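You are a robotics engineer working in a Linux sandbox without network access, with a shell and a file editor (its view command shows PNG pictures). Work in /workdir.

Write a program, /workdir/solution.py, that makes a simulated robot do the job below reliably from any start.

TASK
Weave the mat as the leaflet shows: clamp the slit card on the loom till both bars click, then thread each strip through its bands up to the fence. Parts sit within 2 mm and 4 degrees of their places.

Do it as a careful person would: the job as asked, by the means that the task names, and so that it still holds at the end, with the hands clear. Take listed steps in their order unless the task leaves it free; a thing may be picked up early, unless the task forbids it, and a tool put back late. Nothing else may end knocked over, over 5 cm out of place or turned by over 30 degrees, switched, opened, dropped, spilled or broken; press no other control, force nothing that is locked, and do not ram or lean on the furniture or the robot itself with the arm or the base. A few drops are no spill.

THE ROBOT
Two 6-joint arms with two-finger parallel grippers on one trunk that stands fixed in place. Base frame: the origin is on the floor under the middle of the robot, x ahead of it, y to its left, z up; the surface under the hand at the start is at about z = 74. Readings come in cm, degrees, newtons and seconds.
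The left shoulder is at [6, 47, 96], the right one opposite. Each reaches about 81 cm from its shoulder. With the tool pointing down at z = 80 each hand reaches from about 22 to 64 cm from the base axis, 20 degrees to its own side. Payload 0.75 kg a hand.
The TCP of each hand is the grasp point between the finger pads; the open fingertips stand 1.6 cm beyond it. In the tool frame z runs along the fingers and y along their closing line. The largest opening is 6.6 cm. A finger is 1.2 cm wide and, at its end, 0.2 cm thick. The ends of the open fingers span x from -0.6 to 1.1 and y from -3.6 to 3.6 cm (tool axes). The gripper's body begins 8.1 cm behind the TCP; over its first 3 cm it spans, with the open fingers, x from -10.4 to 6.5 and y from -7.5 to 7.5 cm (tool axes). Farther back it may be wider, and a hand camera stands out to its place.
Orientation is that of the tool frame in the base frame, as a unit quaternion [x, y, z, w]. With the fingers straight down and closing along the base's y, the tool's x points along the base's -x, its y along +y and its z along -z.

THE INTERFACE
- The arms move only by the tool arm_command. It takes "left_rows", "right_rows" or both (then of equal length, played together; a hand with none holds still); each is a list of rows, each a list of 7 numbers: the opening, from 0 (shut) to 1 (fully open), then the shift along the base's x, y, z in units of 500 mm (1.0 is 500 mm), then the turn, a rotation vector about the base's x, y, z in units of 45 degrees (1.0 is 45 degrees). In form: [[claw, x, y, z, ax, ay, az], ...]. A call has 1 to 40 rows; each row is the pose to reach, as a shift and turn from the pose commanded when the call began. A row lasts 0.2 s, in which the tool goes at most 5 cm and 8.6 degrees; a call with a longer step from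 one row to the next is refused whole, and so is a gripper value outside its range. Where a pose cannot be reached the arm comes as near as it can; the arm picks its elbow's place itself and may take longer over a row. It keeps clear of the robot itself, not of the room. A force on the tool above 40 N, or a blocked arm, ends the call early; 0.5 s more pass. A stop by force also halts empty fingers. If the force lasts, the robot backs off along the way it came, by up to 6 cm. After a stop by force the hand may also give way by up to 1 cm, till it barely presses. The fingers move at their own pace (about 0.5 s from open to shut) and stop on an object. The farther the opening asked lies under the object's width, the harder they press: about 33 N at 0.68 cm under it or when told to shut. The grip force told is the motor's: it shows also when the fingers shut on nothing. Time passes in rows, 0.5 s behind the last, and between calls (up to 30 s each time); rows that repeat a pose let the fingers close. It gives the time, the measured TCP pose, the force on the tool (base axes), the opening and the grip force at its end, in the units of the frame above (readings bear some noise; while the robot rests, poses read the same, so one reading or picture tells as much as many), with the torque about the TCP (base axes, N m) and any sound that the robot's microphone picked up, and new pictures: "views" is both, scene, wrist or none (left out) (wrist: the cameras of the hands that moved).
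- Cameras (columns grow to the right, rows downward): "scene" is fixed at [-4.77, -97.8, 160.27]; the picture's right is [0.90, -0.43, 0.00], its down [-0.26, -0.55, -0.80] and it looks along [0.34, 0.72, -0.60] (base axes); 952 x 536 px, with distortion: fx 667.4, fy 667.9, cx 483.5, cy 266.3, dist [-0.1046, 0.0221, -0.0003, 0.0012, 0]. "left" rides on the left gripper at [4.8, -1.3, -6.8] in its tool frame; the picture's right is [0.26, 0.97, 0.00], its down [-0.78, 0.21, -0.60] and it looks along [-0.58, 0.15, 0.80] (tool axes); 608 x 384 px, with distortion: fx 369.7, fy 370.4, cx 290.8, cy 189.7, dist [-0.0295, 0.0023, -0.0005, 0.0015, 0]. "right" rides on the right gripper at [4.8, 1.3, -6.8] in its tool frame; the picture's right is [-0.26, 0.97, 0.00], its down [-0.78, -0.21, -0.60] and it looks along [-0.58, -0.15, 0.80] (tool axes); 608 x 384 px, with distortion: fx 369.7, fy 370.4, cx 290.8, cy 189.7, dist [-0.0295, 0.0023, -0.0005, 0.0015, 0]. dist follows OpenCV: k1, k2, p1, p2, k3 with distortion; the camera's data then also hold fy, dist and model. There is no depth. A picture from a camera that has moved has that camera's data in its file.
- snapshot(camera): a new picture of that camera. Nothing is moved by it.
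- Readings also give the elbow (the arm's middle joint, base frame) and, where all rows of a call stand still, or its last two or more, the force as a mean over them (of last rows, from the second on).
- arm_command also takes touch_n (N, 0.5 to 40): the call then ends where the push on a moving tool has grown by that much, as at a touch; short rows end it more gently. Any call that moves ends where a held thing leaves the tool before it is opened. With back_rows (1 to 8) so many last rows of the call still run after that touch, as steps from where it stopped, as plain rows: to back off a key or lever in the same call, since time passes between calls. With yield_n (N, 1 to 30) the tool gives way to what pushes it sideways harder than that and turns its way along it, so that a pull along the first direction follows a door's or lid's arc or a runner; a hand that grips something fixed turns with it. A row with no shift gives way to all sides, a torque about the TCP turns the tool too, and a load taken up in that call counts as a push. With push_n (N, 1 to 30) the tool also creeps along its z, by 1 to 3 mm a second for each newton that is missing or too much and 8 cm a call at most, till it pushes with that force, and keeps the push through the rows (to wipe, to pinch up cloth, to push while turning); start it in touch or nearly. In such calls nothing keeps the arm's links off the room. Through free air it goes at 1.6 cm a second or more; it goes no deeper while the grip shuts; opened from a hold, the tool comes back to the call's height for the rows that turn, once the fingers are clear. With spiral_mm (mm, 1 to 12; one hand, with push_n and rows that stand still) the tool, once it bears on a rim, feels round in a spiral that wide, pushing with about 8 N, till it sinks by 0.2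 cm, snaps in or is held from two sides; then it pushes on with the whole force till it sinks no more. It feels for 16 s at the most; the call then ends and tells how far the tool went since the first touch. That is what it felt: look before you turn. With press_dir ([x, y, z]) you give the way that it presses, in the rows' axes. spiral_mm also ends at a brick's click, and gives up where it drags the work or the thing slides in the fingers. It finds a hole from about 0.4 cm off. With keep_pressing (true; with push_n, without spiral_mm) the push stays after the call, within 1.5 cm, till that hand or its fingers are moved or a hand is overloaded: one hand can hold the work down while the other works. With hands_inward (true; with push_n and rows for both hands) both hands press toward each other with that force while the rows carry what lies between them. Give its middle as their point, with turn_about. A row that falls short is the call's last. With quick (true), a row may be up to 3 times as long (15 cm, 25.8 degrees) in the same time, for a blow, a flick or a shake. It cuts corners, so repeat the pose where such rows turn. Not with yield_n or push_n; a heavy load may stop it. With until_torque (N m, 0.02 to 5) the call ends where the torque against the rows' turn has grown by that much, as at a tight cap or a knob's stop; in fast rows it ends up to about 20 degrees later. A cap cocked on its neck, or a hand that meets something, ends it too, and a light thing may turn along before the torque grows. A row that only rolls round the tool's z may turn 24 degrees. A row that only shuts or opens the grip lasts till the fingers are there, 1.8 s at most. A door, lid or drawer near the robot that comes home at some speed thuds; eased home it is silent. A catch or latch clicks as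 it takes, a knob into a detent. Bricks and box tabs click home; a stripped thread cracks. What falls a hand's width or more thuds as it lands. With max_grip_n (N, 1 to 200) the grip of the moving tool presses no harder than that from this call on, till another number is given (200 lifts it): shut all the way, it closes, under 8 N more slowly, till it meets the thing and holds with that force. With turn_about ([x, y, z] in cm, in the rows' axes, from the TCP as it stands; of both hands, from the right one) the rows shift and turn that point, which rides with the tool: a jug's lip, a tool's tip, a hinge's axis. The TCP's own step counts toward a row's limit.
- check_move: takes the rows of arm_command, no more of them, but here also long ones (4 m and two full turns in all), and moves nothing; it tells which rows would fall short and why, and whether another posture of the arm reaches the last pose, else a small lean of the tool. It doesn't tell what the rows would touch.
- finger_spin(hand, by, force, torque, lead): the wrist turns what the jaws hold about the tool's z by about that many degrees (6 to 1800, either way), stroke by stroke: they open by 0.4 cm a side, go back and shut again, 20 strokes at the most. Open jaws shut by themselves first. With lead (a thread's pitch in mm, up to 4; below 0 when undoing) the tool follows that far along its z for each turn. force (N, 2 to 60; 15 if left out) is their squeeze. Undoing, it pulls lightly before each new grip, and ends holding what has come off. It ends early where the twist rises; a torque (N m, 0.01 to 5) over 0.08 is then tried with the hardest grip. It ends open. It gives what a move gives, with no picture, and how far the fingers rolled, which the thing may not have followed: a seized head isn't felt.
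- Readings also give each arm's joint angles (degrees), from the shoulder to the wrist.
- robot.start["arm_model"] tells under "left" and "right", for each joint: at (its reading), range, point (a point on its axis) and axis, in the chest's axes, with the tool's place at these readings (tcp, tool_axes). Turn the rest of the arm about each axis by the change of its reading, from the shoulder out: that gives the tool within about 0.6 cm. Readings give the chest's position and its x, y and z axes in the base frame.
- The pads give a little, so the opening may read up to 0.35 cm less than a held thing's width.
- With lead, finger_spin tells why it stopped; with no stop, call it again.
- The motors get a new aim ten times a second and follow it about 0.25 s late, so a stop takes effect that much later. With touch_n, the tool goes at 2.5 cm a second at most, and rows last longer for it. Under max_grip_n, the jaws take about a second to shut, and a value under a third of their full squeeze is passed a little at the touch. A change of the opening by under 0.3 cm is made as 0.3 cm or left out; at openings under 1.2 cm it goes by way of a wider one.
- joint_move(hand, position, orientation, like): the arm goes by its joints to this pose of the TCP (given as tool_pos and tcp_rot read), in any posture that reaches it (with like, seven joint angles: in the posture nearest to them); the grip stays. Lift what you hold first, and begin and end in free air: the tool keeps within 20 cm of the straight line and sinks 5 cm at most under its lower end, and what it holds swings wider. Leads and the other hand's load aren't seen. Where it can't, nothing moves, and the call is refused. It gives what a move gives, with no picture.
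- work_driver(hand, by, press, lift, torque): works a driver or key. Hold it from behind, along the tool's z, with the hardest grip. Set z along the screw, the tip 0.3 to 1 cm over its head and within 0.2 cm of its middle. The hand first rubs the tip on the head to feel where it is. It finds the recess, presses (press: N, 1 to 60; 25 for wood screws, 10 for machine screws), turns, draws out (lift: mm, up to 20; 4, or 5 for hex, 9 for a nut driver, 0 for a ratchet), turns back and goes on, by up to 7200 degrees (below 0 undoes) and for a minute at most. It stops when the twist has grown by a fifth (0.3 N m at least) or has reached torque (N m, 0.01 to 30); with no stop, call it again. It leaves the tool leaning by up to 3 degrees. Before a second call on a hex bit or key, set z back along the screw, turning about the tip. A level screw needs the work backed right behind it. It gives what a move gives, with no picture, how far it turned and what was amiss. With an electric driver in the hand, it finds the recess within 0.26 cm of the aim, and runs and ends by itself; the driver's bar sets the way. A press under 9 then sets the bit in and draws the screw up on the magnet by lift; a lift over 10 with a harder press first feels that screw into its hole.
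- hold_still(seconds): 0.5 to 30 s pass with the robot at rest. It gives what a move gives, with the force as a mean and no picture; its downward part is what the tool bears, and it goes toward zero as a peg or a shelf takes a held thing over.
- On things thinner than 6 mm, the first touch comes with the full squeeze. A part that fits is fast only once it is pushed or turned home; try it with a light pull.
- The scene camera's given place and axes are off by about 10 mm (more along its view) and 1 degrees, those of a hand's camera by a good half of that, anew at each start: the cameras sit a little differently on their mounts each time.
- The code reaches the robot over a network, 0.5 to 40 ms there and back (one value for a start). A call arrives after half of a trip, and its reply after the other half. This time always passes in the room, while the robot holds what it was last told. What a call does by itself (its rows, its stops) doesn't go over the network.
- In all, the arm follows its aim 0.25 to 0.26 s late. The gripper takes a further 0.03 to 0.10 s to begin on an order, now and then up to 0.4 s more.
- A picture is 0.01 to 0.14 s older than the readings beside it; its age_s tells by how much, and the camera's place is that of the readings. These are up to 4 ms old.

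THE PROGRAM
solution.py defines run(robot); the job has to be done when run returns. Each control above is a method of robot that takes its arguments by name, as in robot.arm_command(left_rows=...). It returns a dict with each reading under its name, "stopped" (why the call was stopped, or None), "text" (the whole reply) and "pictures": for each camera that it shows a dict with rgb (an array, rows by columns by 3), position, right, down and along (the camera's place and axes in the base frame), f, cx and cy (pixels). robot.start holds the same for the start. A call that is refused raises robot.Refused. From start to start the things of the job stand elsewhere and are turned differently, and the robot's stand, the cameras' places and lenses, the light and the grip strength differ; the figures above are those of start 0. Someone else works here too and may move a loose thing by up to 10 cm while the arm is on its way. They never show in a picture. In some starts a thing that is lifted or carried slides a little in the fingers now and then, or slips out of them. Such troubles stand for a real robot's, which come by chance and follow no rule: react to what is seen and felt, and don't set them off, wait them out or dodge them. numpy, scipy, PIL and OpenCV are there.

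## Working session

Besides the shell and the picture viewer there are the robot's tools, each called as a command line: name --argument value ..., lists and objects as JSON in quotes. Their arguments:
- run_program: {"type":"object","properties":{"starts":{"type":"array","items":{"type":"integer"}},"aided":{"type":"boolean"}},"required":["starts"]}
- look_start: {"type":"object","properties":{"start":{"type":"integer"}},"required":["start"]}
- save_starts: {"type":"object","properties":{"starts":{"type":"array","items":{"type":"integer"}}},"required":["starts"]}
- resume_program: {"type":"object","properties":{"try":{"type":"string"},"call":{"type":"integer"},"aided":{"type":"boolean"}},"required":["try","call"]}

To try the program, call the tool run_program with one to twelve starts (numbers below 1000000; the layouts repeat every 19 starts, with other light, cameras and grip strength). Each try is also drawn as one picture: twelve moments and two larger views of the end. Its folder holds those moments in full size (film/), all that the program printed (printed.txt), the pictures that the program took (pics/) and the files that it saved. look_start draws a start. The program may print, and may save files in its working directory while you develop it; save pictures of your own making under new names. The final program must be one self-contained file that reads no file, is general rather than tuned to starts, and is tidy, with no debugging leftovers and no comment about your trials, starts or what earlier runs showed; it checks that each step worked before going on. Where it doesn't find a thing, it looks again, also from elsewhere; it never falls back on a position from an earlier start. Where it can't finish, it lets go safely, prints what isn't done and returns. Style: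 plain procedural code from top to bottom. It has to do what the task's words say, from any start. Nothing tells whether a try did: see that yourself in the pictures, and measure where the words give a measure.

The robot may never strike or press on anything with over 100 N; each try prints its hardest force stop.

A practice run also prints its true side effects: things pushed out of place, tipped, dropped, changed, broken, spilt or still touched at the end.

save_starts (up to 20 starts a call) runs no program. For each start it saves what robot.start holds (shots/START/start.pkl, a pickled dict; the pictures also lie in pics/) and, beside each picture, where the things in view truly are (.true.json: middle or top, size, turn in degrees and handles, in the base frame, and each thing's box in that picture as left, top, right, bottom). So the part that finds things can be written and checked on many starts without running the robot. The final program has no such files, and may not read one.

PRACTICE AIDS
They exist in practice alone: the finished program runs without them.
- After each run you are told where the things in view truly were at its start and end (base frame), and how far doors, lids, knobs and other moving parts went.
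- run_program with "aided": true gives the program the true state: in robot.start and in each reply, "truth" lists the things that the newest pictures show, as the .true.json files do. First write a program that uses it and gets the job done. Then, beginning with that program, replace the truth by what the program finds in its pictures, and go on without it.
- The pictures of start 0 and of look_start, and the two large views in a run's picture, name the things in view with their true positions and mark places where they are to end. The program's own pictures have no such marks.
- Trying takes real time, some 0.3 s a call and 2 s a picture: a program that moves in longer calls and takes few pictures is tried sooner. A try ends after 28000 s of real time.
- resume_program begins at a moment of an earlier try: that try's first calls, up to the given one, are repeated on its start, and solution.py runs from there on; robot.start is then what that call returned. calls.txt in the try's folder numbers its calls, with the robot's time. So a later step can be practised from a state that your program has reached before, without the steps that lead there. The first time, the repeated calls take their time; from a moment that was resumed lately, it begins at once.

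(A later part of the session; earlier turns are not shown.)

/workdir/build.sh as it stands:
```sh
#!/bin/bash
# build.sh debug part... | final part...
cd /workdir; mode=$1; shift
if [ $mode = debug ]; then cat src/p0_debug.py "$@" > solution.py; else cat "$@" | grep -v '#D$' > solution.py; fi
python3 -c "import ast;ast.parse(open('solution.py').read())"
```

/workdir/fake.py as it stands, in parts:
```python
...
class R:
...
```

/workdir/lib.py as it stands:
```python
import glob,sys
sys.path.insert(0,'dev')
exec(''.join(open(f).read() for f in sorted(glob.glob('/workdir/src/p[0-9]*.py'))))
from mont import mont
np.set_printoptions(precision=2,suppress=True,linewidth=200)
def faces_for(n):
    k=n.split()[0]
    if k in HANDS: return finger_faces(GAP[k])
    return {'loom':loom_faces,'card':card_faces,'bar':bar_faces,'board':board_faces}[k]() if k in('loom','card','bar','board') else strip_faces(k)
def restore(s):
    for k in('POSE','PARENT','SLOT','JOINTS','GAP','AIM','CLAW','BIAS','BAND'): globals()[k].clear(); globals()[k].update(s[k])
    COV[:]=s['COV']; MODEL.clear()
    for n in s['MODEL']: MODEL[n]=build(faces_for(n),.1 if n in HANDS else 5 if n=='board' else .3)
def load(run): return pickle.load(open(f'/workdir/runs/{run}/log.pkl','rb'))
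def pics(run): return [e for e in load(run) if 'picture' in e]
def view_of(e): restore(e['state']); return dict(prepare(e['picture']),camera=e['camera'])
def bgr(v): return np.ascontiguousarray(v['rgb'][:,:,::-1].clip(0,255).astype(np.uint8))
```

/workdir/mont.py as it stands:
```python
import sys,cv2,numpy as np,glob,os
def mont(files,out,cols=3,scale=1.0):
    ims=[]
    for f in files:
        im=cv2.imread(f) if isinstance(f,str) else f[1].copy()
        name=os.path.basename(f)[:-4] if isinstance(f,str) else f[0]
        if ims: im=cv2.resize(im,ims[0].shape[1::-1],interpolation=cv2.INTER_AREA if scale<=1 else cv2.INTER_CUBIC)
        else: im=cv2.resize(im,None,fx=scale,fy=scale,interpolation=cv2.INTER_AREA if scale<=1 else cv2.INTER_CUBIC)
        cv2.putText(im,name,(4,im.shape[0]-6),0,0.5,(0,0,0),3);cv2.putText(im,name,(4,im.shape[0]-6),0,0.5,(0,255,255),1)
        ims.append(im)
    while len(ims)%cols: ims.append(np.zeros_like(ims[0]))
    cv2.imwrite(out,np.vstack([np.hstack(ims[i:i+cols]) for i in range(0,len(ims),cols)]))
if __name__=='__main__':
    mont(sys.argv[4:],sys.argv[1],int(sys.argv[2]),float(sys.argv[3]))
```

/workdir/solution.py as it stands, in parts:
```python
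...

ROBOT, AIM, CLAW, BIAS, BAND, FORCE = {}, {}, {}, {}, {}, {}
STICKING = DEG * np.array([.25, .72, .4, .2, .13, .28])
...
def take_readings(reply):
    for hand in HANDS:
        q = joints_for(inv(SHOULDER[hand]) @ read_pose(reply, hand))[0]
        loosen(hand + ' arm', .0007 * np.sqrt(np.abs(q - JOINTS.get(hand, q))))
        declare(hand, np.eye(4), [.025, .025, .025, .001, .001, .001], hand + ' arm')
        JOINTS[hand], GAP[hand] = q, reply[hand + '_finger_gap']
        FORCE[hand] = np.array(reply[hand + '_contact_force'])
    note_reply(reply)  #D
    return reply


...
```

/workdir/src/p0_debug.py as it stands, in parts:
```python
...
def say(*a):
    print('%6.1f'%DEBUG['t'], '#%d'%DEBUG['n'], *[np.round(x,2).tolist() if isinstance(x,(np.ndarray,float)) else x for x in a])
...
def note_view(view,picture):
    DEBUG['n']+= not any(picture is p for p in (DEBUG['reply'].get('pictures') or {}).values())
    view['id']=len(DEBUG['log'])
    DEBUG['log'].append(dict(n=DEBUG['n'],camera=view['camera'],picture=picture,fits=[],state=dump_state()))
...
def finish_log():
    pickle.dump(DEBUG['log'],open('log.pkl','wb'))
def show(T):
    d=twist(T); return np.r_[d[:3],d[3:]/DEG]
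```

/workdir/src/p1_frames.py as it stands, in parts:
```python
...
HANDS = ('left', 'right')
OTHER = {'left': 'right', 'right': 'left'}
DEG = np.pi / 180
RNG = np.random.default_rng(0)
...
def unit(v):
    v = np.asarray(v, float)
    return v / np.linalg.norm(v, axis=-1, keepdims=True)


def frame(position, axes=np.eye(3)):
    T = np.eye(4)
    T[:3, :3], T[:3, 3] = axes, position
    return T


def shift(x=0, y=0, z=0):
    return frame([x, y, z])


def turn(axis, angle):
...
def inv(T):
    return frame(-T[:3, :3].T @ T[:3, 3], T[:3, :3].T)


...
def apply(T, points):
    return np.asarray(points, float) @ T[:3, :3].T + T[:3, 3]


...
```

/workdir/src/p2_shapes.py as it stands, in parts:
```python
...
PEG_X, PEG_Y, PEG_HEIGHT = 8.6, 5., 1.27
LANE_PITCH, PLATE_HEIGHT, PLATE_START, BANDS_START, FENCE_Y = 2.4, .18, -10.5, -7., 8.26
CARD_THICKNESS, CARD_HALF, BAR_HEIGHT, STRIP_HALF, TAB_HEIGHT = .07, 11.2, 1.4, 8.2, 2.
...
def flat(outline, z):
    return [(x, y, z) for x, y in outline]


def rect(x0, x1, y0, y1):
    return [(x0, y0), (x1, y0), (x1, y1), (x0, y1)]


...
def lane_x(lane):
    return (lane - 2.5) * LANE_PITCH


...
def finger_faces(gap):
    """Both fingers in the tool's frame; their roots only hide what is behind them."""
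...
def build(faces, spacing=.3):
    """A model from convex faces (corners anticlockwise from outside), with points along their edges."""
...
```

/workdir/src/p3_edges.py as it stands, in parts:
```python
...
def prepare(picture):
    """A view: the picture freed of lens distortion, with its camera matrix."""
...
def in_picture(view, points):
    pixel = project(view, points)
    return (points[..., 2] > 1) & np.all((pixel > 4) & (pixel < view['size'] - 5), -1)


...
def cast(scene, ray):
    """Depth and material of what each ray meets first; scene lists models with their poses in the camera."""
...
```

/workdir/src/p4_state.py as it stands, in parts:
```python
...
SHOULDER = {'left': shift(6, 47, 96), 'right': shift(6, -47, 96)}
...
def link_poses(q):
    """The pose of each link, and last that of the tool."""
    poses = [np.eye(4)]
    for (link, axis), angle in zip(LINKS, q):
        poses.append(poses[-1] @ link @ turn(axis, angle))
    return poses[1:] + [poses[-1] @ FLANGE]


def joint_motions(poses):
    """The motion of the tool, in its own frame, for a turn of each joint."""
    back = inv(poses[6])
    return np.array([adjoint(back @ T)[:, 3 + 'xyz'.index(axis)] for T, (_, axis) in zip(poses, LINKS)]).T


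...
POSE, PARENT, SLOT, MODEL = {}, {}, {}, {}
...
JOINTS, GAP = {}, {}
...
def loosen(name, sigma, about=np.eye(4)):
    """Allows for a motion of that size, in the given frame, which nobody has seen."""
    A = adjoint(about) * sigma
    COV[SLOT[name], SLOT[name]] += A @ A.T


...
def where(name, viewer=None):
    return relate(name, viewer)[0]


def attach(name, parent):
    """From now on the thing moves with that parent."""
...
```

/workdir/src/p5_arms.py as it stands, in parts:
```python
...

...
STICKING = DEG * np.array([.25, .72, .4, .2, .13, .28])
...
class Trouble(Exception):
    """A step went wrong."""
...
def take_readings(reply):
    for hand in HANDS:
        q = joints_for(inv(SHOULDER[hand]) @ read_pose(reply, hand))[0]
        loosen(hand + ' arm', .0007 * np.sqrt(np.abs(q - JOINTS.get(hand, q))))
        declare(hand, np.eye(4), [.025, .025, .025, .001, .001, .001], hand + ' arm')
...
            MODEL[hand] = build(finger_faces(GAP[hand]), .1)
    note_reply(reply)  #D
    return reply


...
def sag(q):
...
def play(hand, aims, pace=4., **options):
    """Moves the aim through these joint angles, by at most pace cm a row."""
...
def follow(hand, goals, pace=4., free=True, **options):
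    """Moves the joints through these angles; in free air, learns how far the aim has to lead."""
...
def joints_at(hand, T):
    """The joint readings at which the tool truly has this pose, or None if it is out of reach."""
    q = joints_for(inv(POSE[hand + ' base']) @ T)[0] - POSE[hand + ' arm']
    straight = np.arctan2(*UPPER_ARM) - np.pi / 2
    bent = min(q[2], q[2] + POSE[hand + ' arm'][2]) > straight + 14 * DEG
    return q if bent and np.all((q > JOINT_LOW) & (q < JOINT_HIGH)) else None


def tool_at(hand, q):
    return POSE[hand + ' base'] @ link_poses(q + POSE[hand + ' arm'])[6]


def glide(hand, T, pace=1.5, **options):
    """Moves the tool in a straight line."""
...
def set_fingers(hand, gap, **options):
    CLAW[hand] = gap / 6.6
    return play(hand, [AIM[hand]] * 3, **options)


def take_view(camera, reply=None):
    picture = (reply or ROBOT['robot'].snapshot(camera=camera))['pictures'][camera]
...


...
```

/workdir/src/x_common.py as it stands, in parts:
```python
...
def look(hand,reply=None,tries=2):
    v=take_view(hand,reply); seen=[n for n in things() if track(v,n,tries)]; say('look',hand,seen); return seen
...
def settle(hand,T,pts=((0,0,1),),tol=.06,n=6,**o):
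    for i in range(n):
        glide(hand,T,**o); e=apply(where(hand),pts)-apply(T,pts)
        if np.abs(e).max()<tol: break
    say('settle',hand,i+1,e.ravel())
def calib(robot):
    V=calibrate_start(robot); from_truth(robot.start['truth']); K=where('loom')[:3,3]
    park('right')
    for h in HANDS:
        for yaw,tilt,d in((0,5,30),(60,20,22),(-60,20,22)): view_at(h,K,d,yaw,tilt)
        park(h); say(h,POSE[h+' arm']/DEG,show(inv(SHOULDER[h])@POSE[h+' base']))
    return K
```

View /workdir/my/a.png

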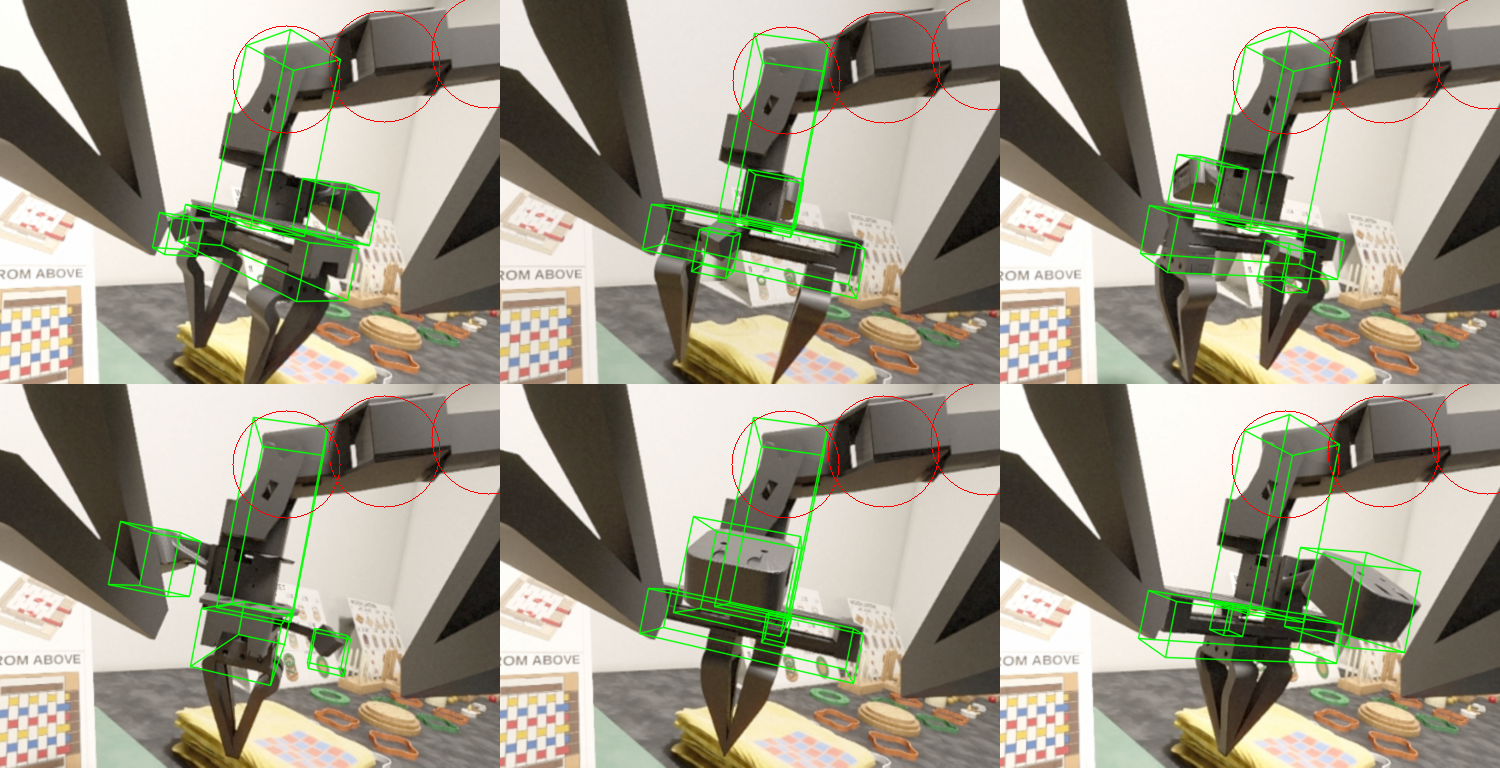

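```bash
cd /workdir; export OPENBLAS_NUM_THREADS=1
cat > src/p6_plan.py <<'E'
# ---------------------------------------------------------------- keeping clear, choosing viewpoints

HAND_SPHERES = ([(0, y, -7.7, 2.5) for y in (-5.8, -3, 0, 3, 5.8)] + [(-8, y, -11.3, 3) for y in (-1, 1)]
                + [(-4.5, 0, -12, 2.2), (0, 0, -11.5, 3.4), (0, 0, -16, 4)])
FINGER_SPHERES = [(0, 1.5, -4, 2.3), (.2, .8, -1.4, 1.3), (.4, .1, 1, .6)]
BODY = 17
ARM_MARGIN = 2.


def pointing(heading, lean=0., spin=0.):
    """Tool axes: fingers down, leaning towards the heading; spin 0 has the camera look that way."""
    return turn('z', heading) @ turn('y', -lean) @ turn('z', spin) @ turn('y', np.pi)


def heading_to(hand, point):
    x, y, _ = point - SHOULDER[hand][:3, 3]
    return np.arctan2(y, x)


def held_by(hand):
    return [name for name in MODEL if PARENT[name] == hand]


def spheres(hand, q):
    """Centres and radii of spheres round forearm and hand (the first BODY ones), fingers and load."""
    poses = [POSE[hand + ' base'] @ T for T in link_poses(q + POSE[hand + ' arm'])]
    own = HAND_SPHERES + [(*apply(POSE[hand + ' camera'], [0, 0, -.9]), 1.7)]
    own += [(x, side * (y + GAP[hand] / 2), z, r) for x, y, z, r in FINGER_SPHERES for side in (1, -1)]
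    for name in held_by(hand):
        points = MODEL[name]['points']
        own += [(*p, 0) for p in apply(POSE[name], points[::len(points) // 50])]
    own = np.array(own)
    centres = np.vstack([apply(poses[3], [(-x, 0, 0) for x in range(0, 31, 6)]), apply(poses[6], own[:, :3])])
    return centres, np.r_[[4] * 6, own[:, 3]]


def obstacles(hand):
    """Boxes round what stands on the table, as their inverse poses and half sizes."""
    board = where('board')
    boxes = [(board, (-60, -90, -30), (90, 90, 0)),
             (board @ shift(19.5) @ turn('y', 36 * DEG), (0, -21.5, 0), (12, 21.5, 33.5)),
             (board, (2, -54, 0), (27, -31.5, 6.5))]
    for name, model in MODEL.items():
        if name not in HANDS + ('board',) and PARENT[name] != hand:
            low, high = model['a'].min(0), model['a'].max(0)
            if name == 'loom':
                boxes += [(where(name), low, (*high[:2], 0)), (where(name), (-9, -5.3, 0), (9, *high[1:]))]
            else:
                boxes.append((where(name), low, high))
    return (np.array([inv(T @ frame(np.add(low, high) / 2)) for T, low, high in boxes]),
            np.array([np.subtract(high, low) / 2 for _, low, high in boxes]))


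def room(body, boxes):
    """The least distance between spheres and boxes."""
    (centres, radii), (backs, halves) = body, boxes
    out = np.abs(centres @ backs[:, :3, :3].transpose(0, 2, 1) + backs[:, None, :3, 3]) - halves[:, None]
    return np.min(np.linalg.norm(np.maximum(out, 0), axis=2) + np.minimum(out.max(2), 0) - radii)


def apart(body, other):
    """The least distance between two sets of spheres."""
    return np.min(np.linalg.norm(body[0][:, None] - other[0], axis=2) - body[1][:, None] - other[1])


def plan_path(hand, goal):
    """Joint angles along a way to the goal that is as straight and low as the things allow, or None."""
    start, boxes, other = JOINTS[hand], obstacles(hand), spheres(OTHER[hand], JOINTS[OTHER[hand]])
    middle = POSE[held_by(hand)[0]][:3, 3] if held_by(hand) else np.zeros(3)
    ends = [apply(tool_at(hand, q), middle) for q in (start, goal)]
    count = int(max(np.linalg.norm(ends[1] - ends[0]) / 3, np.abs(goal - start).max() / (6 * DEG))) + 2
    margin = min(1, *(room(spheres(hand, q), boxes) - .1 for q in (start, goal)))
    spacing = min(ARM_MARGIN, apart(spheres(hand, start), other) - .1)
    inward = unit((SHOULDER[hand][:3, 3] - np.mean(ends, 0)) * [1, 1, 0])
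    for lift, pull in ((0, 0), (2, 0), (4, 0), (4, 5), (8, 0), (8, 5), (8, 12), (14, 5), (14, 15)):
        path = []
        for s in np.linspace(0, 1, count + lift // 2 + pull // 2 + 1)[1:]:
            T = tool_at(hand, start + s * (goal - start))
            detour = ([0, 0, lift] + pull * inward) * min(1, 4 * s, 4 - 4 * s)
            q = joints_at(hand, frame(ends[0] + s * (ends[1] - ends[0]) + detour - apply(T, middle)) @ T)
            body = None if q is None else spheres(hand, q)
            if body is None or room(body, boxes) < margin or apart(body, other) < spacing:
                break
            path.append(q)
        else:
            return path
    return None


def rest_pose(hand):
    side = np.sign(SHOULDER[hand][1, 3])
    return shift(30, 38 * side, 98) @ pointing(-20 * DEG * side)


def travel(hand, T, **options):
    """Takes the tool to a pose in free air; the other arm makes way if it has to."""
    goal = joints_at(hand, T)
    if goal is None:
        raise Trouble(f'the {hand} arm does not reach')
    for mover in (OTHER[hand], hand, None):
        path = plan_path(hand, goal)
        if path:
            return follow(hand, path, **options)
        aside = mover and not held_by(mover) and plan_path(mover, joints_at(mover, rest_pose(mover)))
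        if aside:
            say('make way', mover)  #D
            follow(mover, aside)
    raise Trouble(f'no free way for the {hand} arm')


def share_in_sight(view, camera, points, blockers):
    """The share of the points that a hand camera at that pose would show."""
    hand, seen = PARENT[view['camera']], apply(inv(camera), points)
    free = in_picture(view, seen) & (cast([(MODEL[hand], inv(POSE[view['camera']]))], seen)[0] > 1)
    centres = apply(inv(camera), blockers[0])
    nearest = np.clip(centres @ seen.T / np.sum(seen * seen, 1), 0, 1)[..., None] * seen
    return np.mean(free & np.all(np.linalg.norm(nearest - centres[:, None], axis=2) > blockers[1][:, None], 0))


def viewpoint(hand, points, distance, facing=None, work=()):
    """A tool pose from which the hand's camera shows the points, clear of the other tool at its work poses."""
    other = OTHER[hand]
    bodies = [spheres(other, q) for q in (joints_at(other, T) for T in work) if q is not None]
    bodies = bodies + [spheres(other, JOINTS[other])] if held_by(other) else bodies
    bodies = bodies or [spheres(other, joints_at(other, rest_pose(other)))]
    target, boxes, mount = np.mean(points, 0), obstacles(hand), POSE[hand + ' camera']
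    best = (-np.inf, None)
    for _ in range(900):
        side, lean, spin = DEG * RNG.uniform([-70, -10, -140], [70, 55, 140])
        T = pointing(heading_to(hand, target) + side, lean, spin)
        reach, sight = RNG.uniform(1, 1.6), (T @ mount)[:3, :3] @ unit([0, RNG.uniform(-.3, 0), 1])
        T = frame(target - apply(T, mount[:3, 3]) - reach * distance * sight) @ T
        q = joints_at(hand, T) if sight[2] < -.45 else None
        if q is None:
            continue
        score = -.4 * reach - .1 * np.abs(q - JOINTS[hand]).max() + (-.5 * sight[2] if facing is None else sight @ unit(facing))
        if score + 1.5 > best[0]:
            body = spheres(hand, q)
            if room(body, boxes) > 2.5 and all(apart(body, worker) > ARM_MARGIN + 1.5 for worker in bodies):
                score += 1.5 * share_in_sight(VIEW[hand], T @ mount, points, bodies[0])
                best = max(best, (score, T), key=lambda pair: pair[0])
    if best[1] is None:
        raise Trouble(f'no viewpoint for the {hand} hand')
    return best[1]


E
python3 - <<'E'
import re
s=open('/workdir/src/p5_arms.py').read()
s=s.replace("ROBOT, AIM, CLAW, BIAS, BAND, FORCE = {}, {}, {}, {}, {}, {}","ROBOT, AIM, CLAW, BIAS, BAND, FORCE, VIEW = {}, {}, {}, {}, {}, {}, {}")
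s=s.replace("""    for hand in HANDS:
        MODEL[hand] = build(finger_faces(GAP[hand]), .1)
    view = dict(prepare(picture), camera=camera + ' camera')
    note_view(view, picture)  #D
    return view
""","""    VIEW[camera] = dict(prepare(picture), camera=camera + ' camera')
    note_view(VIEW[camera], picture)  #D
    return VIEW[camera]
""")
s=s.replace("""        JOINTS[hand], GAP[hand] = q, reply[hand + '_finger_gap']
        FORCE[hand] = np.array(reply[hand + '_contact_force'])
""","""        JOINTS[hand], FORCE[hand] = q, np.array(reply[hand + '_contact_force'])
        if GAP.get(hand) != reply[hand + '_finger_gap']:
            GAP[hand] = reply[hand + '_finger_gap']
            MODEL[hand] = build(finger_faces(GAP[hand]), .1)
""")
open('/workdir/src/p5_arms.py','w').write(s)
E
cat > t2.py <<'E'
from lib import *
L=load('005_start7'); P=[e for e in L if 'picture' in e]; VIEW['left']=view_of(P[-1]); VIEW['right']=view_of(P[-2])
e=L[-1]; JOINTS.update(e['q'])
print(apart(spheres('left',JOINTS['left']),spheres('right',JOINTS['right'])))
a,b=spheres('left',JOINTS['left']),spheres('right',JOINTS['right']); print(apart((a[0][:23],a[1][:23]),b))
print(e['r']['text'])
t=time.time(); W=where('loom')@shift(z=2.2)@inv(POSE['card'])
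T=viewpoint('right',apply(where('loom'),flat(rect(-9,9,-6,6)+rect(-3,3,-6,6),1)),22,work=[W]); print(show(T),joints_at('right',T)/DEG,time.time()-t)
t=time.time(); p=plan_path('right',joints_at('right',T)); print(p and len(p),time.time()-t)
for e in L:
    if 'r' in e and e['aim'].get('left') is not None and e['n']>30: h='left'; print(e['n'],(e['aim'][h]-e['q'][h]+sag(e['q'][h]))/DEG,e['bias'][h]/DEG,e['band'][h]/DEG,e['r']['left_contact_force'])
E
python3 t2.py
```

```text
-0.08662838129768691
-0.08662838129768691
time: 96.3
left_tool_pos: [37.84, 10.12, 81.51]
left_tcp_rot: [0.663, 0.744, -0.059, 0.055]
left_contact_force: [-6.0, 33.2, 1.6]
left_wrist_torque: [-3.81, 0.1, -0.13]
left_finger_gap: 0.02
left_finger_force: 32.6
left_joint angles: [46.7, 33.0, 0.0, 90.7, 8.1, 49.8, -41.6]
left_elbow: [20.72, 31.49, 117.91]
left hand out of reach, approached as far as the arm can: row 16 (row 16: the arm would meet the other arm; short by 1.3 cm and 0.0 degrees)
right_tool_pos: [39.69, -2.15, 91.03]
right_tcp_rot: [-0.516, 0.852, 0.017, 0.086]
right_contact_force: [-2.3, -27.2, 0.8]
right_wrist_torque: [1.26, 0.0, 0.8]
right_finger_gap: 6.42
right_finger_force: 0.0
right_joint angles: [53.8, 37.8, 0.0, 62.4, -2.1, 69.8, -8.1]
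right_elbow: [19.69, -28.4, 116.0]
left joints allow a turn about the tool's z of: [130.0, -210.0]
chest position: [-0.02, 0.0, 95.99]
chest axes: [[1.0, 0.0, 0.0], [0.0, 1.0, 0.0], [0.0, 0.0, 1.0]]
[  43.32   -9.11   94.5  -131.45   95.74    4.17] [ 43.45  24.5  -10.73   7.13  57.86 -65.3 ] 0.15996932983398438
11 0.005524158477783203
31 [ 0.11 -0.43  0.51  0.07  0.11 -0.12] [-0.08  0.05 -0.02  0.02  0.05 -0.08] [0.27 0.73 0.47 0.21 0.09 0.35] [5.4, -2.2, 1.7]
32 [-0.19  0.36 -0.39  0.09  0.11 -0.3 ] [-0.1   0.11 -0.01  0.09  0.04 -0.08] [0.26 0.7  0.48 0.19 0.09 0.35] [-4.5, 3.5, 0.5]
33 [ 0.23 -0.54  0.15  0.03  0.15  0.03] [-0.06  0.01  0.02  0.09  0.08 -0.05] [0.24 0.66 0.47 0.19 0.07 0.34] [4.2, -3.1, -3.1]
34 [ 0.21 -0.52  0.11  0.05  0.15 -0.17] [-0.04  0.04 -0.07  0.12  0.12 -0.11] [0.25 0.65 0.43 0.17 0.07 0.31] [3.7, -2.5, -1.5]
35 [ 0.06  0.34  0.41 -0.07 -0.08  0.15] [-0.04  0.04 -0.07  0.12  0.12 -0.11] [0.25 0.65 0.43 0.17 0.07 0.31] [1.5, -1.5, 1.9]
36 [ 0.13 -0.79  0.16 -0.25  0.04  0.33] [-0.04 -0.05 -0.06  0.12  0.09 -0.12] [0.25 0.61 0.44 0.17 0.08 0.31] [3.2, -1.0, -3.0]
37 [ 0.11  0.44  0.42 -0.3  -0.03  0.58] [-0.04 -0.08 -0.06  0.07  0.09 -0.09] [0.25 0.63 0.44 0.18 0.08 0.3 ] [0.8, -1.8, 2.9]
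39 [ 0.12  0.35  0.38 -0.43 -0.13  0.69] [-0.04 -0.11 -0.05  0.02  0.08  0.01] [0.25 0.62 0.44 0.2  0.08 0.34] [0.7, -0.3, 2.6]
40 [ 0.05  0.35  0.34 -0.18 -0.15  0.42] [-0.04 -0.11 -0.05  0.02  0.08  0.01] [0.25 0.62 0.44 0.2  0.08 0.34] [1.2, -1.1, 3.2]
42 [ 0.05 -0.86 -0.47 -0.08  0.19  0.2 ] [-0.04 -0.11 -0.05  0.02  0.08  0.01] [0.25 0.62 0.44 0.2  0.08 0.34] [-0.5, 0.1, -5.1]
45 [-8.    4.12 -8.13 -0.3   1.95 -2.37] [-0.04 -0.14 -0.04 -0.05  0.09  0.11] [0.25 0.63 0.44 0.17 0.08 0.3 ] [-6.0, 33.2, 1.6]
```

```bash
cd /workdir; export OPENBLAS_NUM_THREADS=1; sed -i 's/^ARM_MARGIN = 2\./ARM_MARGIN = 3./' src/p6_plan.py; cat > t2.py <<'E'
from lib import *
L=load('005_start7')
for h in HANDS:
    X=[]
    for e in L[:-1]:
        if 'r' in e and e['n']>3:
            q=e['q'][h]; P=link_poses(q); R=P[6][:3,:3]; w=np.r_[R.T@e['r'][h+'_contact_force']/100,R.T@e['r'][h+'_wrist_torque']]
            X.append(((e['aim'][h]-q+sag(q))/DEG,joint_motions(P).T@w))
    X=np.array(X)
    for j in range(6): print(h,j,np.polyfit(X[:,0,j],X[:,1,j],1),np.corrcoef(X[:,0,j],X[:,1,j])[0,1].round(2),X[:,:,j].std(0))
E
python3 t2.py
cat > src/x_common2.py <<'E'
TIP=shift(-.4,0,-1.6)
def grip(at,yaw,lean,roll=0): return frame(at)@shift(z=.5*abs(np.sin(lean*DEG)))@turn('z',yaw*DEG)@turn('x',roll*DEG)@turn('y',np.pi-lean*DEG)@TIP
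def pts_of(name,T=None):
    p=MODEL[name]['points']; return apply(where(name) if T is None else T,p[::len(p)//40])
def watch(hand,pts,d,facing=None,work=()):
    return look(hand,travel(hand,viewpoint(hand,pts,d,facing,work),views='wrist'))
def feasible(hand,T,boxes):
    q=joints_at(hand,T)
    if q is None or q[2]<-60*DEG: return False
    c,r=spheres(hand,q); return room((c[:BODY],r[:BODY]),boxes)>.3
def choose(hand,name,cands,goals):
    b=obstacles(hand)
    for c in cands:
        G=grip(*c)
        if all(feasible(hand,shift(z=z)@T@G,b) for T in [where(name)]+goals for z in(0,5)): say('grip',name,c); return G
    raise Trouble('no grip')
def pick(hand,name,G,gap):
    look(hand,travel(hand,shift(z=5)@where(name)@G,views='wrist')); CLAW[hand]=gap/6.6
    settle(hand,shift(z=2)@where(name)@G,tol=.15)
    settle(hand,where(name)@G); look(hand)
    set_fingers(hand,0); say('gap',GAP[hand],show(inv(where(name)@G)@where(hand)))
    attach(name,hand); loosen(name,[.1,.1,.1,.02,.02,.02],G)
    glide(hand,shift(z=4.8)@where(hand))
def lower(hand,name,goal,holes):
    pts=apply(POSE[name],holes)
    settle(hand,where('loom')@goal@shift(z=1.6)@inv(POSE[name]),pts,.1,8); look(OTHER[hand])
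    for z in(1.4,1.2,1.,.8,.5,.1):
        glide(hand,where('loom')@goal@shift(z=z)@inv(POSE[name]),free=z>1.2); say(z,show(inv(goal)@where(name,'loom')),FORCE[hand])
        if z in(1.,.5): take_view(OTHER[hand])
    take_view(OTHER[hand])
def release(hand,name,gap):
    attach(name,'loom'); set_fingers(hand,gap); loosen(name,[.1,.1,.2,.02,.02,.01]); glide(hand,shift(z=4)@where(hand)); set_fingers(hand,6.6)
    look(OTHER[hand]); say(name,show(where(name,'loom')))
GIVE=DEG*np.array([.3,.16,.16,.8,.8,.8])
def press(hand,name):
    top=apply(where(name),[0,0,BAR_HEIGHT]); b=obstacles(hand)
    for lean in range(0,60,3):
        T=frame(top)@grip([0,0,0],heading_to(hand,top)/DEG,lean)
        if feasible(hand,T,b): break
    say('press lean',lean); CLAW[hand]=0
    travel(hand,shift(z=3)@T); settle(hand,shift(z=.4)@T,tol=.1); glide(hand,T,free=False); take_view(OTHER[hand])
    a0=AIM[hand]; P=link_poses(JOINTS[hand]); tq=joint_motions(P)[:3].T@(P[6][:3,:3].T@[0,0,-.01])
    for f in(5,10,15,20,25,30,36,42,50,58,66):
        play(hand,[a0+GIVE*tq*f]*2); say('press',f,where(hand)[:3,3]-T[:3,3],FORCE[hand],(AIM[hand]-JOINTS[hand]+sag(JOINTS[hand]))/DEG,tq*100)
        if FORCE[hand][2]>31: break
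    take_view(OTHER[hand]); play(hand,[a0]); glide(hand,shift(z=4)@T); set_fingers(hand,6.6)
    loosen(name,[.1,.1,.2,.02,.02,.01]); loosen('loom',[.1,.1,0,0,0,.01]); look(OTHER[hand]); say(name,show(where(name,'loom')),show(where('loom')))
LEANS=sorted(range(-45,46,5),key=abs)
def do_card():
    watch('left',pts_of('card'),24)
    G=choose('left','card',[([-CARD_HALF,0,.5],y,l) for l in LEANS for y in(-90,)],[where('loom')]); pick('left','card',G,2.)
    W=where('loom')@shift(z=2.2)@inv(POSE['card'])
    watch('right',pts_of('card',where('loom')@shift(z=1.5)),22,work=[W]); look('right',travel('left',W) and None); say('in hand',show(G@POSE['card']))
    lower('left','card',np.eye(4),flat(rect(-PEG_X,PEG_X,-PEG_Y,PEG_Y),0)[::2]); release('left','card',2.)
def do_bar(hand,x,rolls=(0,)):
    name=[n for n in MODEL if n.startswith('bar') and PARENT[n] is None and (where(n,'loom')[1,3]>0)==(hand=='left')][0]
    goal=shift(x,0,CARD_THICKNESS); s=1 if hand=='left' else -1
    watch(hand,pts_of(name),20)
    G=choose(hand,name,[([0,y*s,.35+.8*abs(np.sin(r*DEG))],-90*s,l,-r*s) for r in rolls for l in LEANS if abs(l)+r<=56 for y in(0,2)],[where('loom')@goal]); pick(hand,name,G,2.6)
    loosen(name,[.1,.1,.1,.01,.2,.01]); take_view(hand)
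    W=where('loom')@goal@shift(z=2.2)@inv(POSE[name])
    watch(OTHER[hand],pts_of(name,W@POSE[name]),18,work=[W]); travel(hand,W); look(OTHER[hand]); say('in hand',show(G@POSE[name]),GAP[hand])
    lower(hand,name,goal,[(0,-5,0),(0,5,0)]); release(hand,name,2.6); press(hand,name)
def do_strip(name,lane,dz=0,steps=None):
    hand='right'; goal=shift(lane_x(lane),FENCE_Y-STRIP_HALF,PLATE_HEIGHT+dz); L=lambda y,z=0:where('loom')@goal@shift(0,y-FENCE_Y,z)
    watch(hand,pts_of(name),20)
    G=choose(hand,name,[([0,-STRIP_HALF,.5],y,l) for l in LEANS for y in(0,180)],[L(-8),L(FENCE_Y)]); pick(hand,name,G,2.)
    look(hand); say('in hand',show(G@POSE[name]))
    W=lambda y,z=0:L(y,z)@inv(POSE[name])
    travel(hand,W(-7.8,1.5)); watch('left',apply(L(-7),flat(rect(-1.5,1.5,3,12)+rect(-1,1,7,9),0)),15,facing=[1,-.6,-.9],work=[W(-8),W(0)]); say('in hand',show(G@POSE[name]))
    pts=apply(POSE[name],[(0,8,0),(0,-8,0)])
    settle(hand,W(-7.8,.3),pts,.12); settle(hand,W(-7.6),pts,.12,3,free=False); look('left')
    for y in steps or list(np.arange(-6.5,8,1.))+[FENCE_Y]:
        if y==.5: watch('left',apply(L(8),flat(rect(-1.5,1.5,0,9)+rect(-1,1,3,7),0)),15,work=[W(0),W(8.5)])
        glide(hand,W(y),.7,free=False); say(y,(apply(where(name,'loom'),[(0,8.2,0),(0,-8.2,0)])-goal[:3,3]).ravel(),FORCE[hand])
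        if y in(-4.5,-1.5,1.5,4.5): take_view('left')
    take_view('left'); release(hand,name,1.6)
E
cat > src/x5.py <<'E'
def run(robot):
    try:
        K=calib(robot)
        do_card(); do_bar('right',-PEG_X); do_bar('left',PEG_X); do_strip('red 2',0); do_strip('red 1',3)
    finally: finish_log()
E
./build.sh debug src/p[1-6]*.py src/x_common.py src/x_common2.py src/x5.py; time python3 fake.py 7 blind | grep -E "grip|press lean|make|Err|Trou"| cut -c1-200| tail -25
```

```text
left 0 [-0.98  0.05] -0.68 [0.24 0.35]
left 1 [-0.8  -0.18] -0.67 [0.59 0.7 ]
left 2 [-2.04 -0.53] -0.9 [0.53 1.2 ]
left 3 [ 0.12 -0.05] 0.54 [0.42 0.09]
left 4 [ 2.09 -0.54] 0.66 [0.23 0.74]
left 5 [-0.04  0.01] -0.58 [0.52 0.04]
right 0 [-0.43 -0.01] -0.41 [0.19 0.2 ]
right 1 [0.35 0.18] 0.49 [0.62 0.44]
right 2 [-2.2  -0.18] -0.88 [0.59 1.48]
right 3 [-0.07  0.04] -0.05 [0.08 0.11]
right 4 [ 2.18 -0.09] 0.6 [0.29 1.05]
right 5 [-0.21  0.  ] -0.89 [0.32 0.08]
  33.6 #12 grip card ([-11.2, 0, 0.5], -90, 0)
  76.5 #47 grip bar 2 ([0, 0, np.float64(0.35)], 90, 25, 0)
 118.9 #77 press lean 3
 118.9 #77 make way left
 150.9 #101 grip bar 1 ([0, 2, np.float64(0.35)], -90, 20, 0)
 190.1 #133 press lean 18
 190.1 #133 make way right
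 219.7 #157 grip red 2 ([0, -8.2, 0.5], 0, 0)
 273.2 #202 grip red 1 ([0, -8.2, 0.5], 0, 0)
real	0m3.339s
user	0m3.348s
sys	0m0.126s
```

run_program --starts '[7]' --aided true

```text
start 7: the program crashed; ended at 90 s after 46 calls; force stops 0; side effects: none; picture: runs/006_start7/film.png
truly, at the start (base frame, cm): slit card middle [45.5, 24.6, 75.9], turned -88.0 degrees; red card strip middle [46.4, -17.6, 75.9], turned -88.0 degrees; blue card strip middle [32.0, -17.6, 75.9], turned -90.0 degrees; yellow card strip middle [56.0, -17.6, 75.9], turned -92.0 degrees; red card strip middle [36.8, -17.6, 75.9], turned -88.0 degrees; blue card strip middle [28.3, -11.6, 75.9], turned -87.0 degrees; yellow card strip middle [41.6, -17.6, 75.9], turned -92.0 degrees; clamp bar middle [61.0, 24.6, 75.6], turned -93.0 degrees; clamp bar middle [61.0, -17.4, 75.6], turned -87.0 degrees; weaving loom middle [45.5, 3.1, 76.9], turned -90.0 degrees; yellow painting t-shirt middle [58.2, -37.5, 79.2], its own corners (two of the hem, then the upper outer ends) [[69.2, -35.0, 79.5], [68.9, -42.5, 78.9], [61.0, -44.2, 79.1], [61.2, -31.2, 79.2]], the middle of its top edge [69.3, -37.3, 79.1], 28% lying open; folded yellow t-shirt middle [59.0, -38.4, 77.1], turned -89.0 degrees; folded yellow t-shirt middle [60.0, -38.0, 75.0], turned -91.0 degrees; weaving board middle [56.5, 3.6, 74.4], turned -90.0 degrees; white wavy ring middle [54.0, -56.8, 74.5], turned -38.0 degrees
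truly, at the end (base frame, cm): slit card middle [45.6, 3.6, 78.7], turned -90.0 degrees; red card strip middle [46.4, -17.6, 75.9], turned -88.0 degrees; blue card strip middle [32.0, -17.6, 75.9], turned -90.0 degrees; yellow card strip middle [56.0, -17.6, 75.9], turned -92.0 degrees; red card strip middle [36.8, -17.6, 75.9], turned -88.0 degrees; blue card strip middle [28.3, -11.6, 75.9], turned -87.0 degrees; yellow card strip middle [41.6, -17.6, 75.9], turned -92.0 degrees; clamp bar middle [61.0, 24.6, 75.6], turned -93.0 degrees; clamp bar middle [60.7, -17.7, 75.6], turned -87.0 degrees; weaving loom middle [45.5, 3.1, 76.9], turned -90.0 degrees; yellow painting t-shirt middle [58.2, -37.5, 79.2], its own corners (two of the hem, then the upper outer ends) [[69.2, -35.0, 79.5], [68.9, -42.5, 78.9], [61.0, -44.2, 79.1], [61.2, -31.2, 79.2]], the middle of its top edge [69.3, -37.3, 79.1], 28% lying open; folded yellow t-shirt middle [60.0, -38.0, 75.0], turned -91.0 degrees; folded yellow t-shirt middle [59.0, -38.4, 77.1], turned -89.0 degrees; weaving board middle [56.5, 3.6, 74.4], turned -90.0 degrees; mat leaflet middle [74.9, 3.6, 88.2], turned -90.0 degrees; white wavy ring middle [66.0, -56.7, 74.5], turned -83.0 degrees
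0.03, 0.03, 0.01, 0.05, -0.0, -0.04]
  59.3 #25 look right ['loom', 'card', 'red 1']
  60.6 #26 1.4 [0.12, 0.06, 1.51, 0.03, 0.07, 0.1] [2.3, -1.0, 1.9]
  61.6 #27 1.2 [-0.03, -0.03, 1.3, -0.14, -0.09, 0.09] [1.7, -0.1, 2.0]
  62.5 #28 1.0 [-0.03, -0.16, 1.07, -0.14, 0.08, -0.4] [-3.5, 5.4, 1.6]
  63.5 #30 0.8 [0.0, -0.06, 0.91, -0.23, -0.17, -0.09] [-0.1, -1.4, 2.1]
  64.5 #31 0.5 [-0.03, -0.07, 0.68, -0.06, -0.0, -0.09] [-5.1, 6.6, 1.3]
  65.5 #33 0.1 [-0.02, -0.05, 0.25, -0.15, -0.24, -0.1] [0.9, -2.6, 3.9]
  70.6 #38 look right ['loom', 'card', 'red 1']
  70.6 #38 card [-0.04, -0.01, 0.1, 0.39, -0.04, -0.13]
  76.7 #39 look right ['bar 2']
  76.7 #39 grip bar 2 ([0, -2, np.float64(0.35)], 90, 15, 0)
  82.8 #40 look right ['loom', 'card', 'yellow 1', 'bar 1']
  84.6 #41 settle right 1 [0.07, 0.06, -0.03]
  85.8 #42 settle right 1 [-0.06, 0.03, -0.05]
  85.8 #43 look right []
  87.3 #44 gap 1.48 [-0.03, 0.08, 0.1, -0.14, -0.1, -0.09]
  89.5 #45 TEXT stopped in row 6 (right hand): the held thing left the tool; the commanded pose is now the measured one
Traceback (most recent call last):
  File "solution.py", line 918, in run
    do_card(); do_bar('right',-PEG_X); do_bar('left',PEG_X); do_strip('red 2',0); do_strip('red 1',3)
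               ~~~~~~^^^^^^^^^^^^^^^^
  File "solution.py", line 896, in do_bar
    G=choose(hand,name,[([0,y*s,.35+.8*abs(np.sin(r*DEG))],-90*s,l,-r*s) for r in rolls for l in LEANS if abs(l)+r<=56 for y in(0,2)],[where('loom')@goal]); pick(hand,name,G,2.6)
                                                                                                                                                             ~~~~^^^^^^^^^^^^^^^^^
  File "solution.py", line 860, in pick
    glide(hand,shift(z=4.8)@where(hand))
    ~~~~~^^^^^^^^^^^^^^^^^^^^^^^^^^^^^^^
  File "solution.py", line 608, in glide
    return follow(hand, goals, max(pace, 1.5), **options)
  File "solution.py", line 578, in follow
    reply = play(hand, aims + aims[-1:], pace, **options)
  File "solution.py", line 568, in play
    raise Trouble(f"the {hand} arm was stopped: {reply['stopped'] or 'out of reach'}")
<run_path>.Trouble: the right arm was stopped: stopped in row 6 (right hand): the held thing left the tool; the commanded pose is now the measured one
```

```bash
cd /workdir; tail -n +14 runs/006_start7/printed.txt | grep -v " look " | cut -c1-190
```

```text
  35.7 #11 right [-0.21, 0.17, 0.11, 0.07, 1.81, -1.97] [0.46, 0.21, -0.06, -0.08, -0.26, 0.0]
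  37.5 #12 grip card ([-11.2, 0, 0.5], -90, 0)
  42.4 #14 settle left 1 [-0.01, 0.1, -0.01]
  45.5 #17 settle left 3 [-0.02, -0.04, 0.02]
  47.0 #19 gap 0.02 [-0.05, -0.02, -0.01, 0.01, -0.12, 0.19]
  57.8 #23 in hand [-0.16, 0.01, -0.03, 0.45, 0.41, 0.03]
  59.3 #24 settle left 1 [0.03, 0.03, 0.01, 0.05, -0.0, -0.04]
  60.6 #26 1.4 [0.12, 0.06, 1.51, 0.03, 0.07, 0.1] [2.3, -1.0, 1.9]
  61.6 #27 1.2 [-0.03, -0.03, 1.3, -0.14, -0.09, 0.09] [1.7, -0.1, 2.0]
  62.5 #28 1.0 [-0.03, -0.16, 1.07, -0.14, 0.08, -0.4] [-3.5, 5.4, 1.6]
  63.5 #30 0.8 [0.0, -0.06, 0.91, -0.23, -0.17, -0.09] [-0.1, -1.4, 2.1]
  64.5 #31 0.5 [-0.03, -0.07, 0.68, -0.06, -0.0, -0.09] [-5.1, 6.6, 1.3]
  65.5 #33 0.1 [-0.02, -0.05, 0.25, -0.15, -0.24, -0.1] [0.9, -2.6, 3.9]
  70.6 #38 card [-0.04, -0.01, 0.1, 0.39, -0.04, -0.13]
  76.7 #39 grip bar 2 ([0, -2, np.float64(0.35)], 90, 15, 0)
  84.6 #41 settle right 1 [0.07, 0.06, -0.03]
  85.8 #42 settle right 1 [-0.06, 0.03, -0.05]
  87.3 #44 gap 1.48 [-0.03, 0.08, 0.1, -0.14, -0.1, -0.09]
  89.5 #45 TEXT stopped in row 6 (right hand): the held thing left the tool; the commanded pose is now the measured one
Traceback (most recent call last):
  File "solution.py", line 918, in run
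    do_card(); do_bar('right',-PEG_X); do_bar('left',PEG_X); do_strip('red 2',0); do_strip('red 1',3)
               ~~~~~~^^^^^^^^^^^^^^^^
  File "solution.py", line 896, in do_bar
    G=choose(hand,name,[([0,y*s,.35+.8*abs(np.sin(r*DEG))],-90*s,l,-r*s) for r in rolls for l in LEANS if abs(l)+r<=56 for y in(0,2)],[where('loom')@goal]); pick(hand,name,G,2.6)
                                                                                                                                                             ~~~~^^^^^^^^^^^^^^^^^
  File "solution.py", line 860, in pick
    glide(hand,shift(z=4.8)@where(hand))
    ~~~~~^^^^^^^^^^^^^^^^^^^^^^^^^^^^^^^
  File "solution.py", line 608, in glide
    return follow(hand, goals, max(pace, 1.5), **options)
  File "solution.py", line 578, in follow
    reply = play(hand, aims + aims[-1:], pace, **options)
  File "solution.py", line 568, in play
    raise Trouble(f"the {hand} arm was stopped: {reply['stopped'] or 'out of reach'}")
<run_path>.Trouble: the right arm was stopped: stopped in row 6 (right hand): the held thing left the tool; the commanded pose is now the measured one
```

```bash
cd /workdir; python3 fits.py 006_start7 | tail -10; python3 fits.py 006_start7 "range(-6,0)" 3 0.9
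```

```text
12 #21 right camera loom:0.83/2844 card:0.76/771 red1:0.97/190 yellow2:0.66/64!
13 #23 right camera loom:0.74/1714 card:0.87/1977 red1:1.00/198 blue2:0.93/47! yellow2:1.00/92!
14 #25 right camera loom:0.76/1931 card:0.84/1890 red1:1.00/198 blue2:0.86/44! yellow2:1.00/93!
15 #29 right camera 
16 #32 right camera 
17 #34 right camera 
18 #38 right camera loom:0.77/2467 card:0.86/1886 red1:1.00/199 blue2:0.92/40! yellow2:1.00/87!
19 #39 right camera bar2:0.93/852
20 #40 right camera loom:0.88/813 card:0.76/556 yellow1:0.93/284 bar1:0.76/153 bar2:0.37/309!
21 #43 right camera loom:0.49/66! yellow1:0.46/113! bar2:0.38/466!
```

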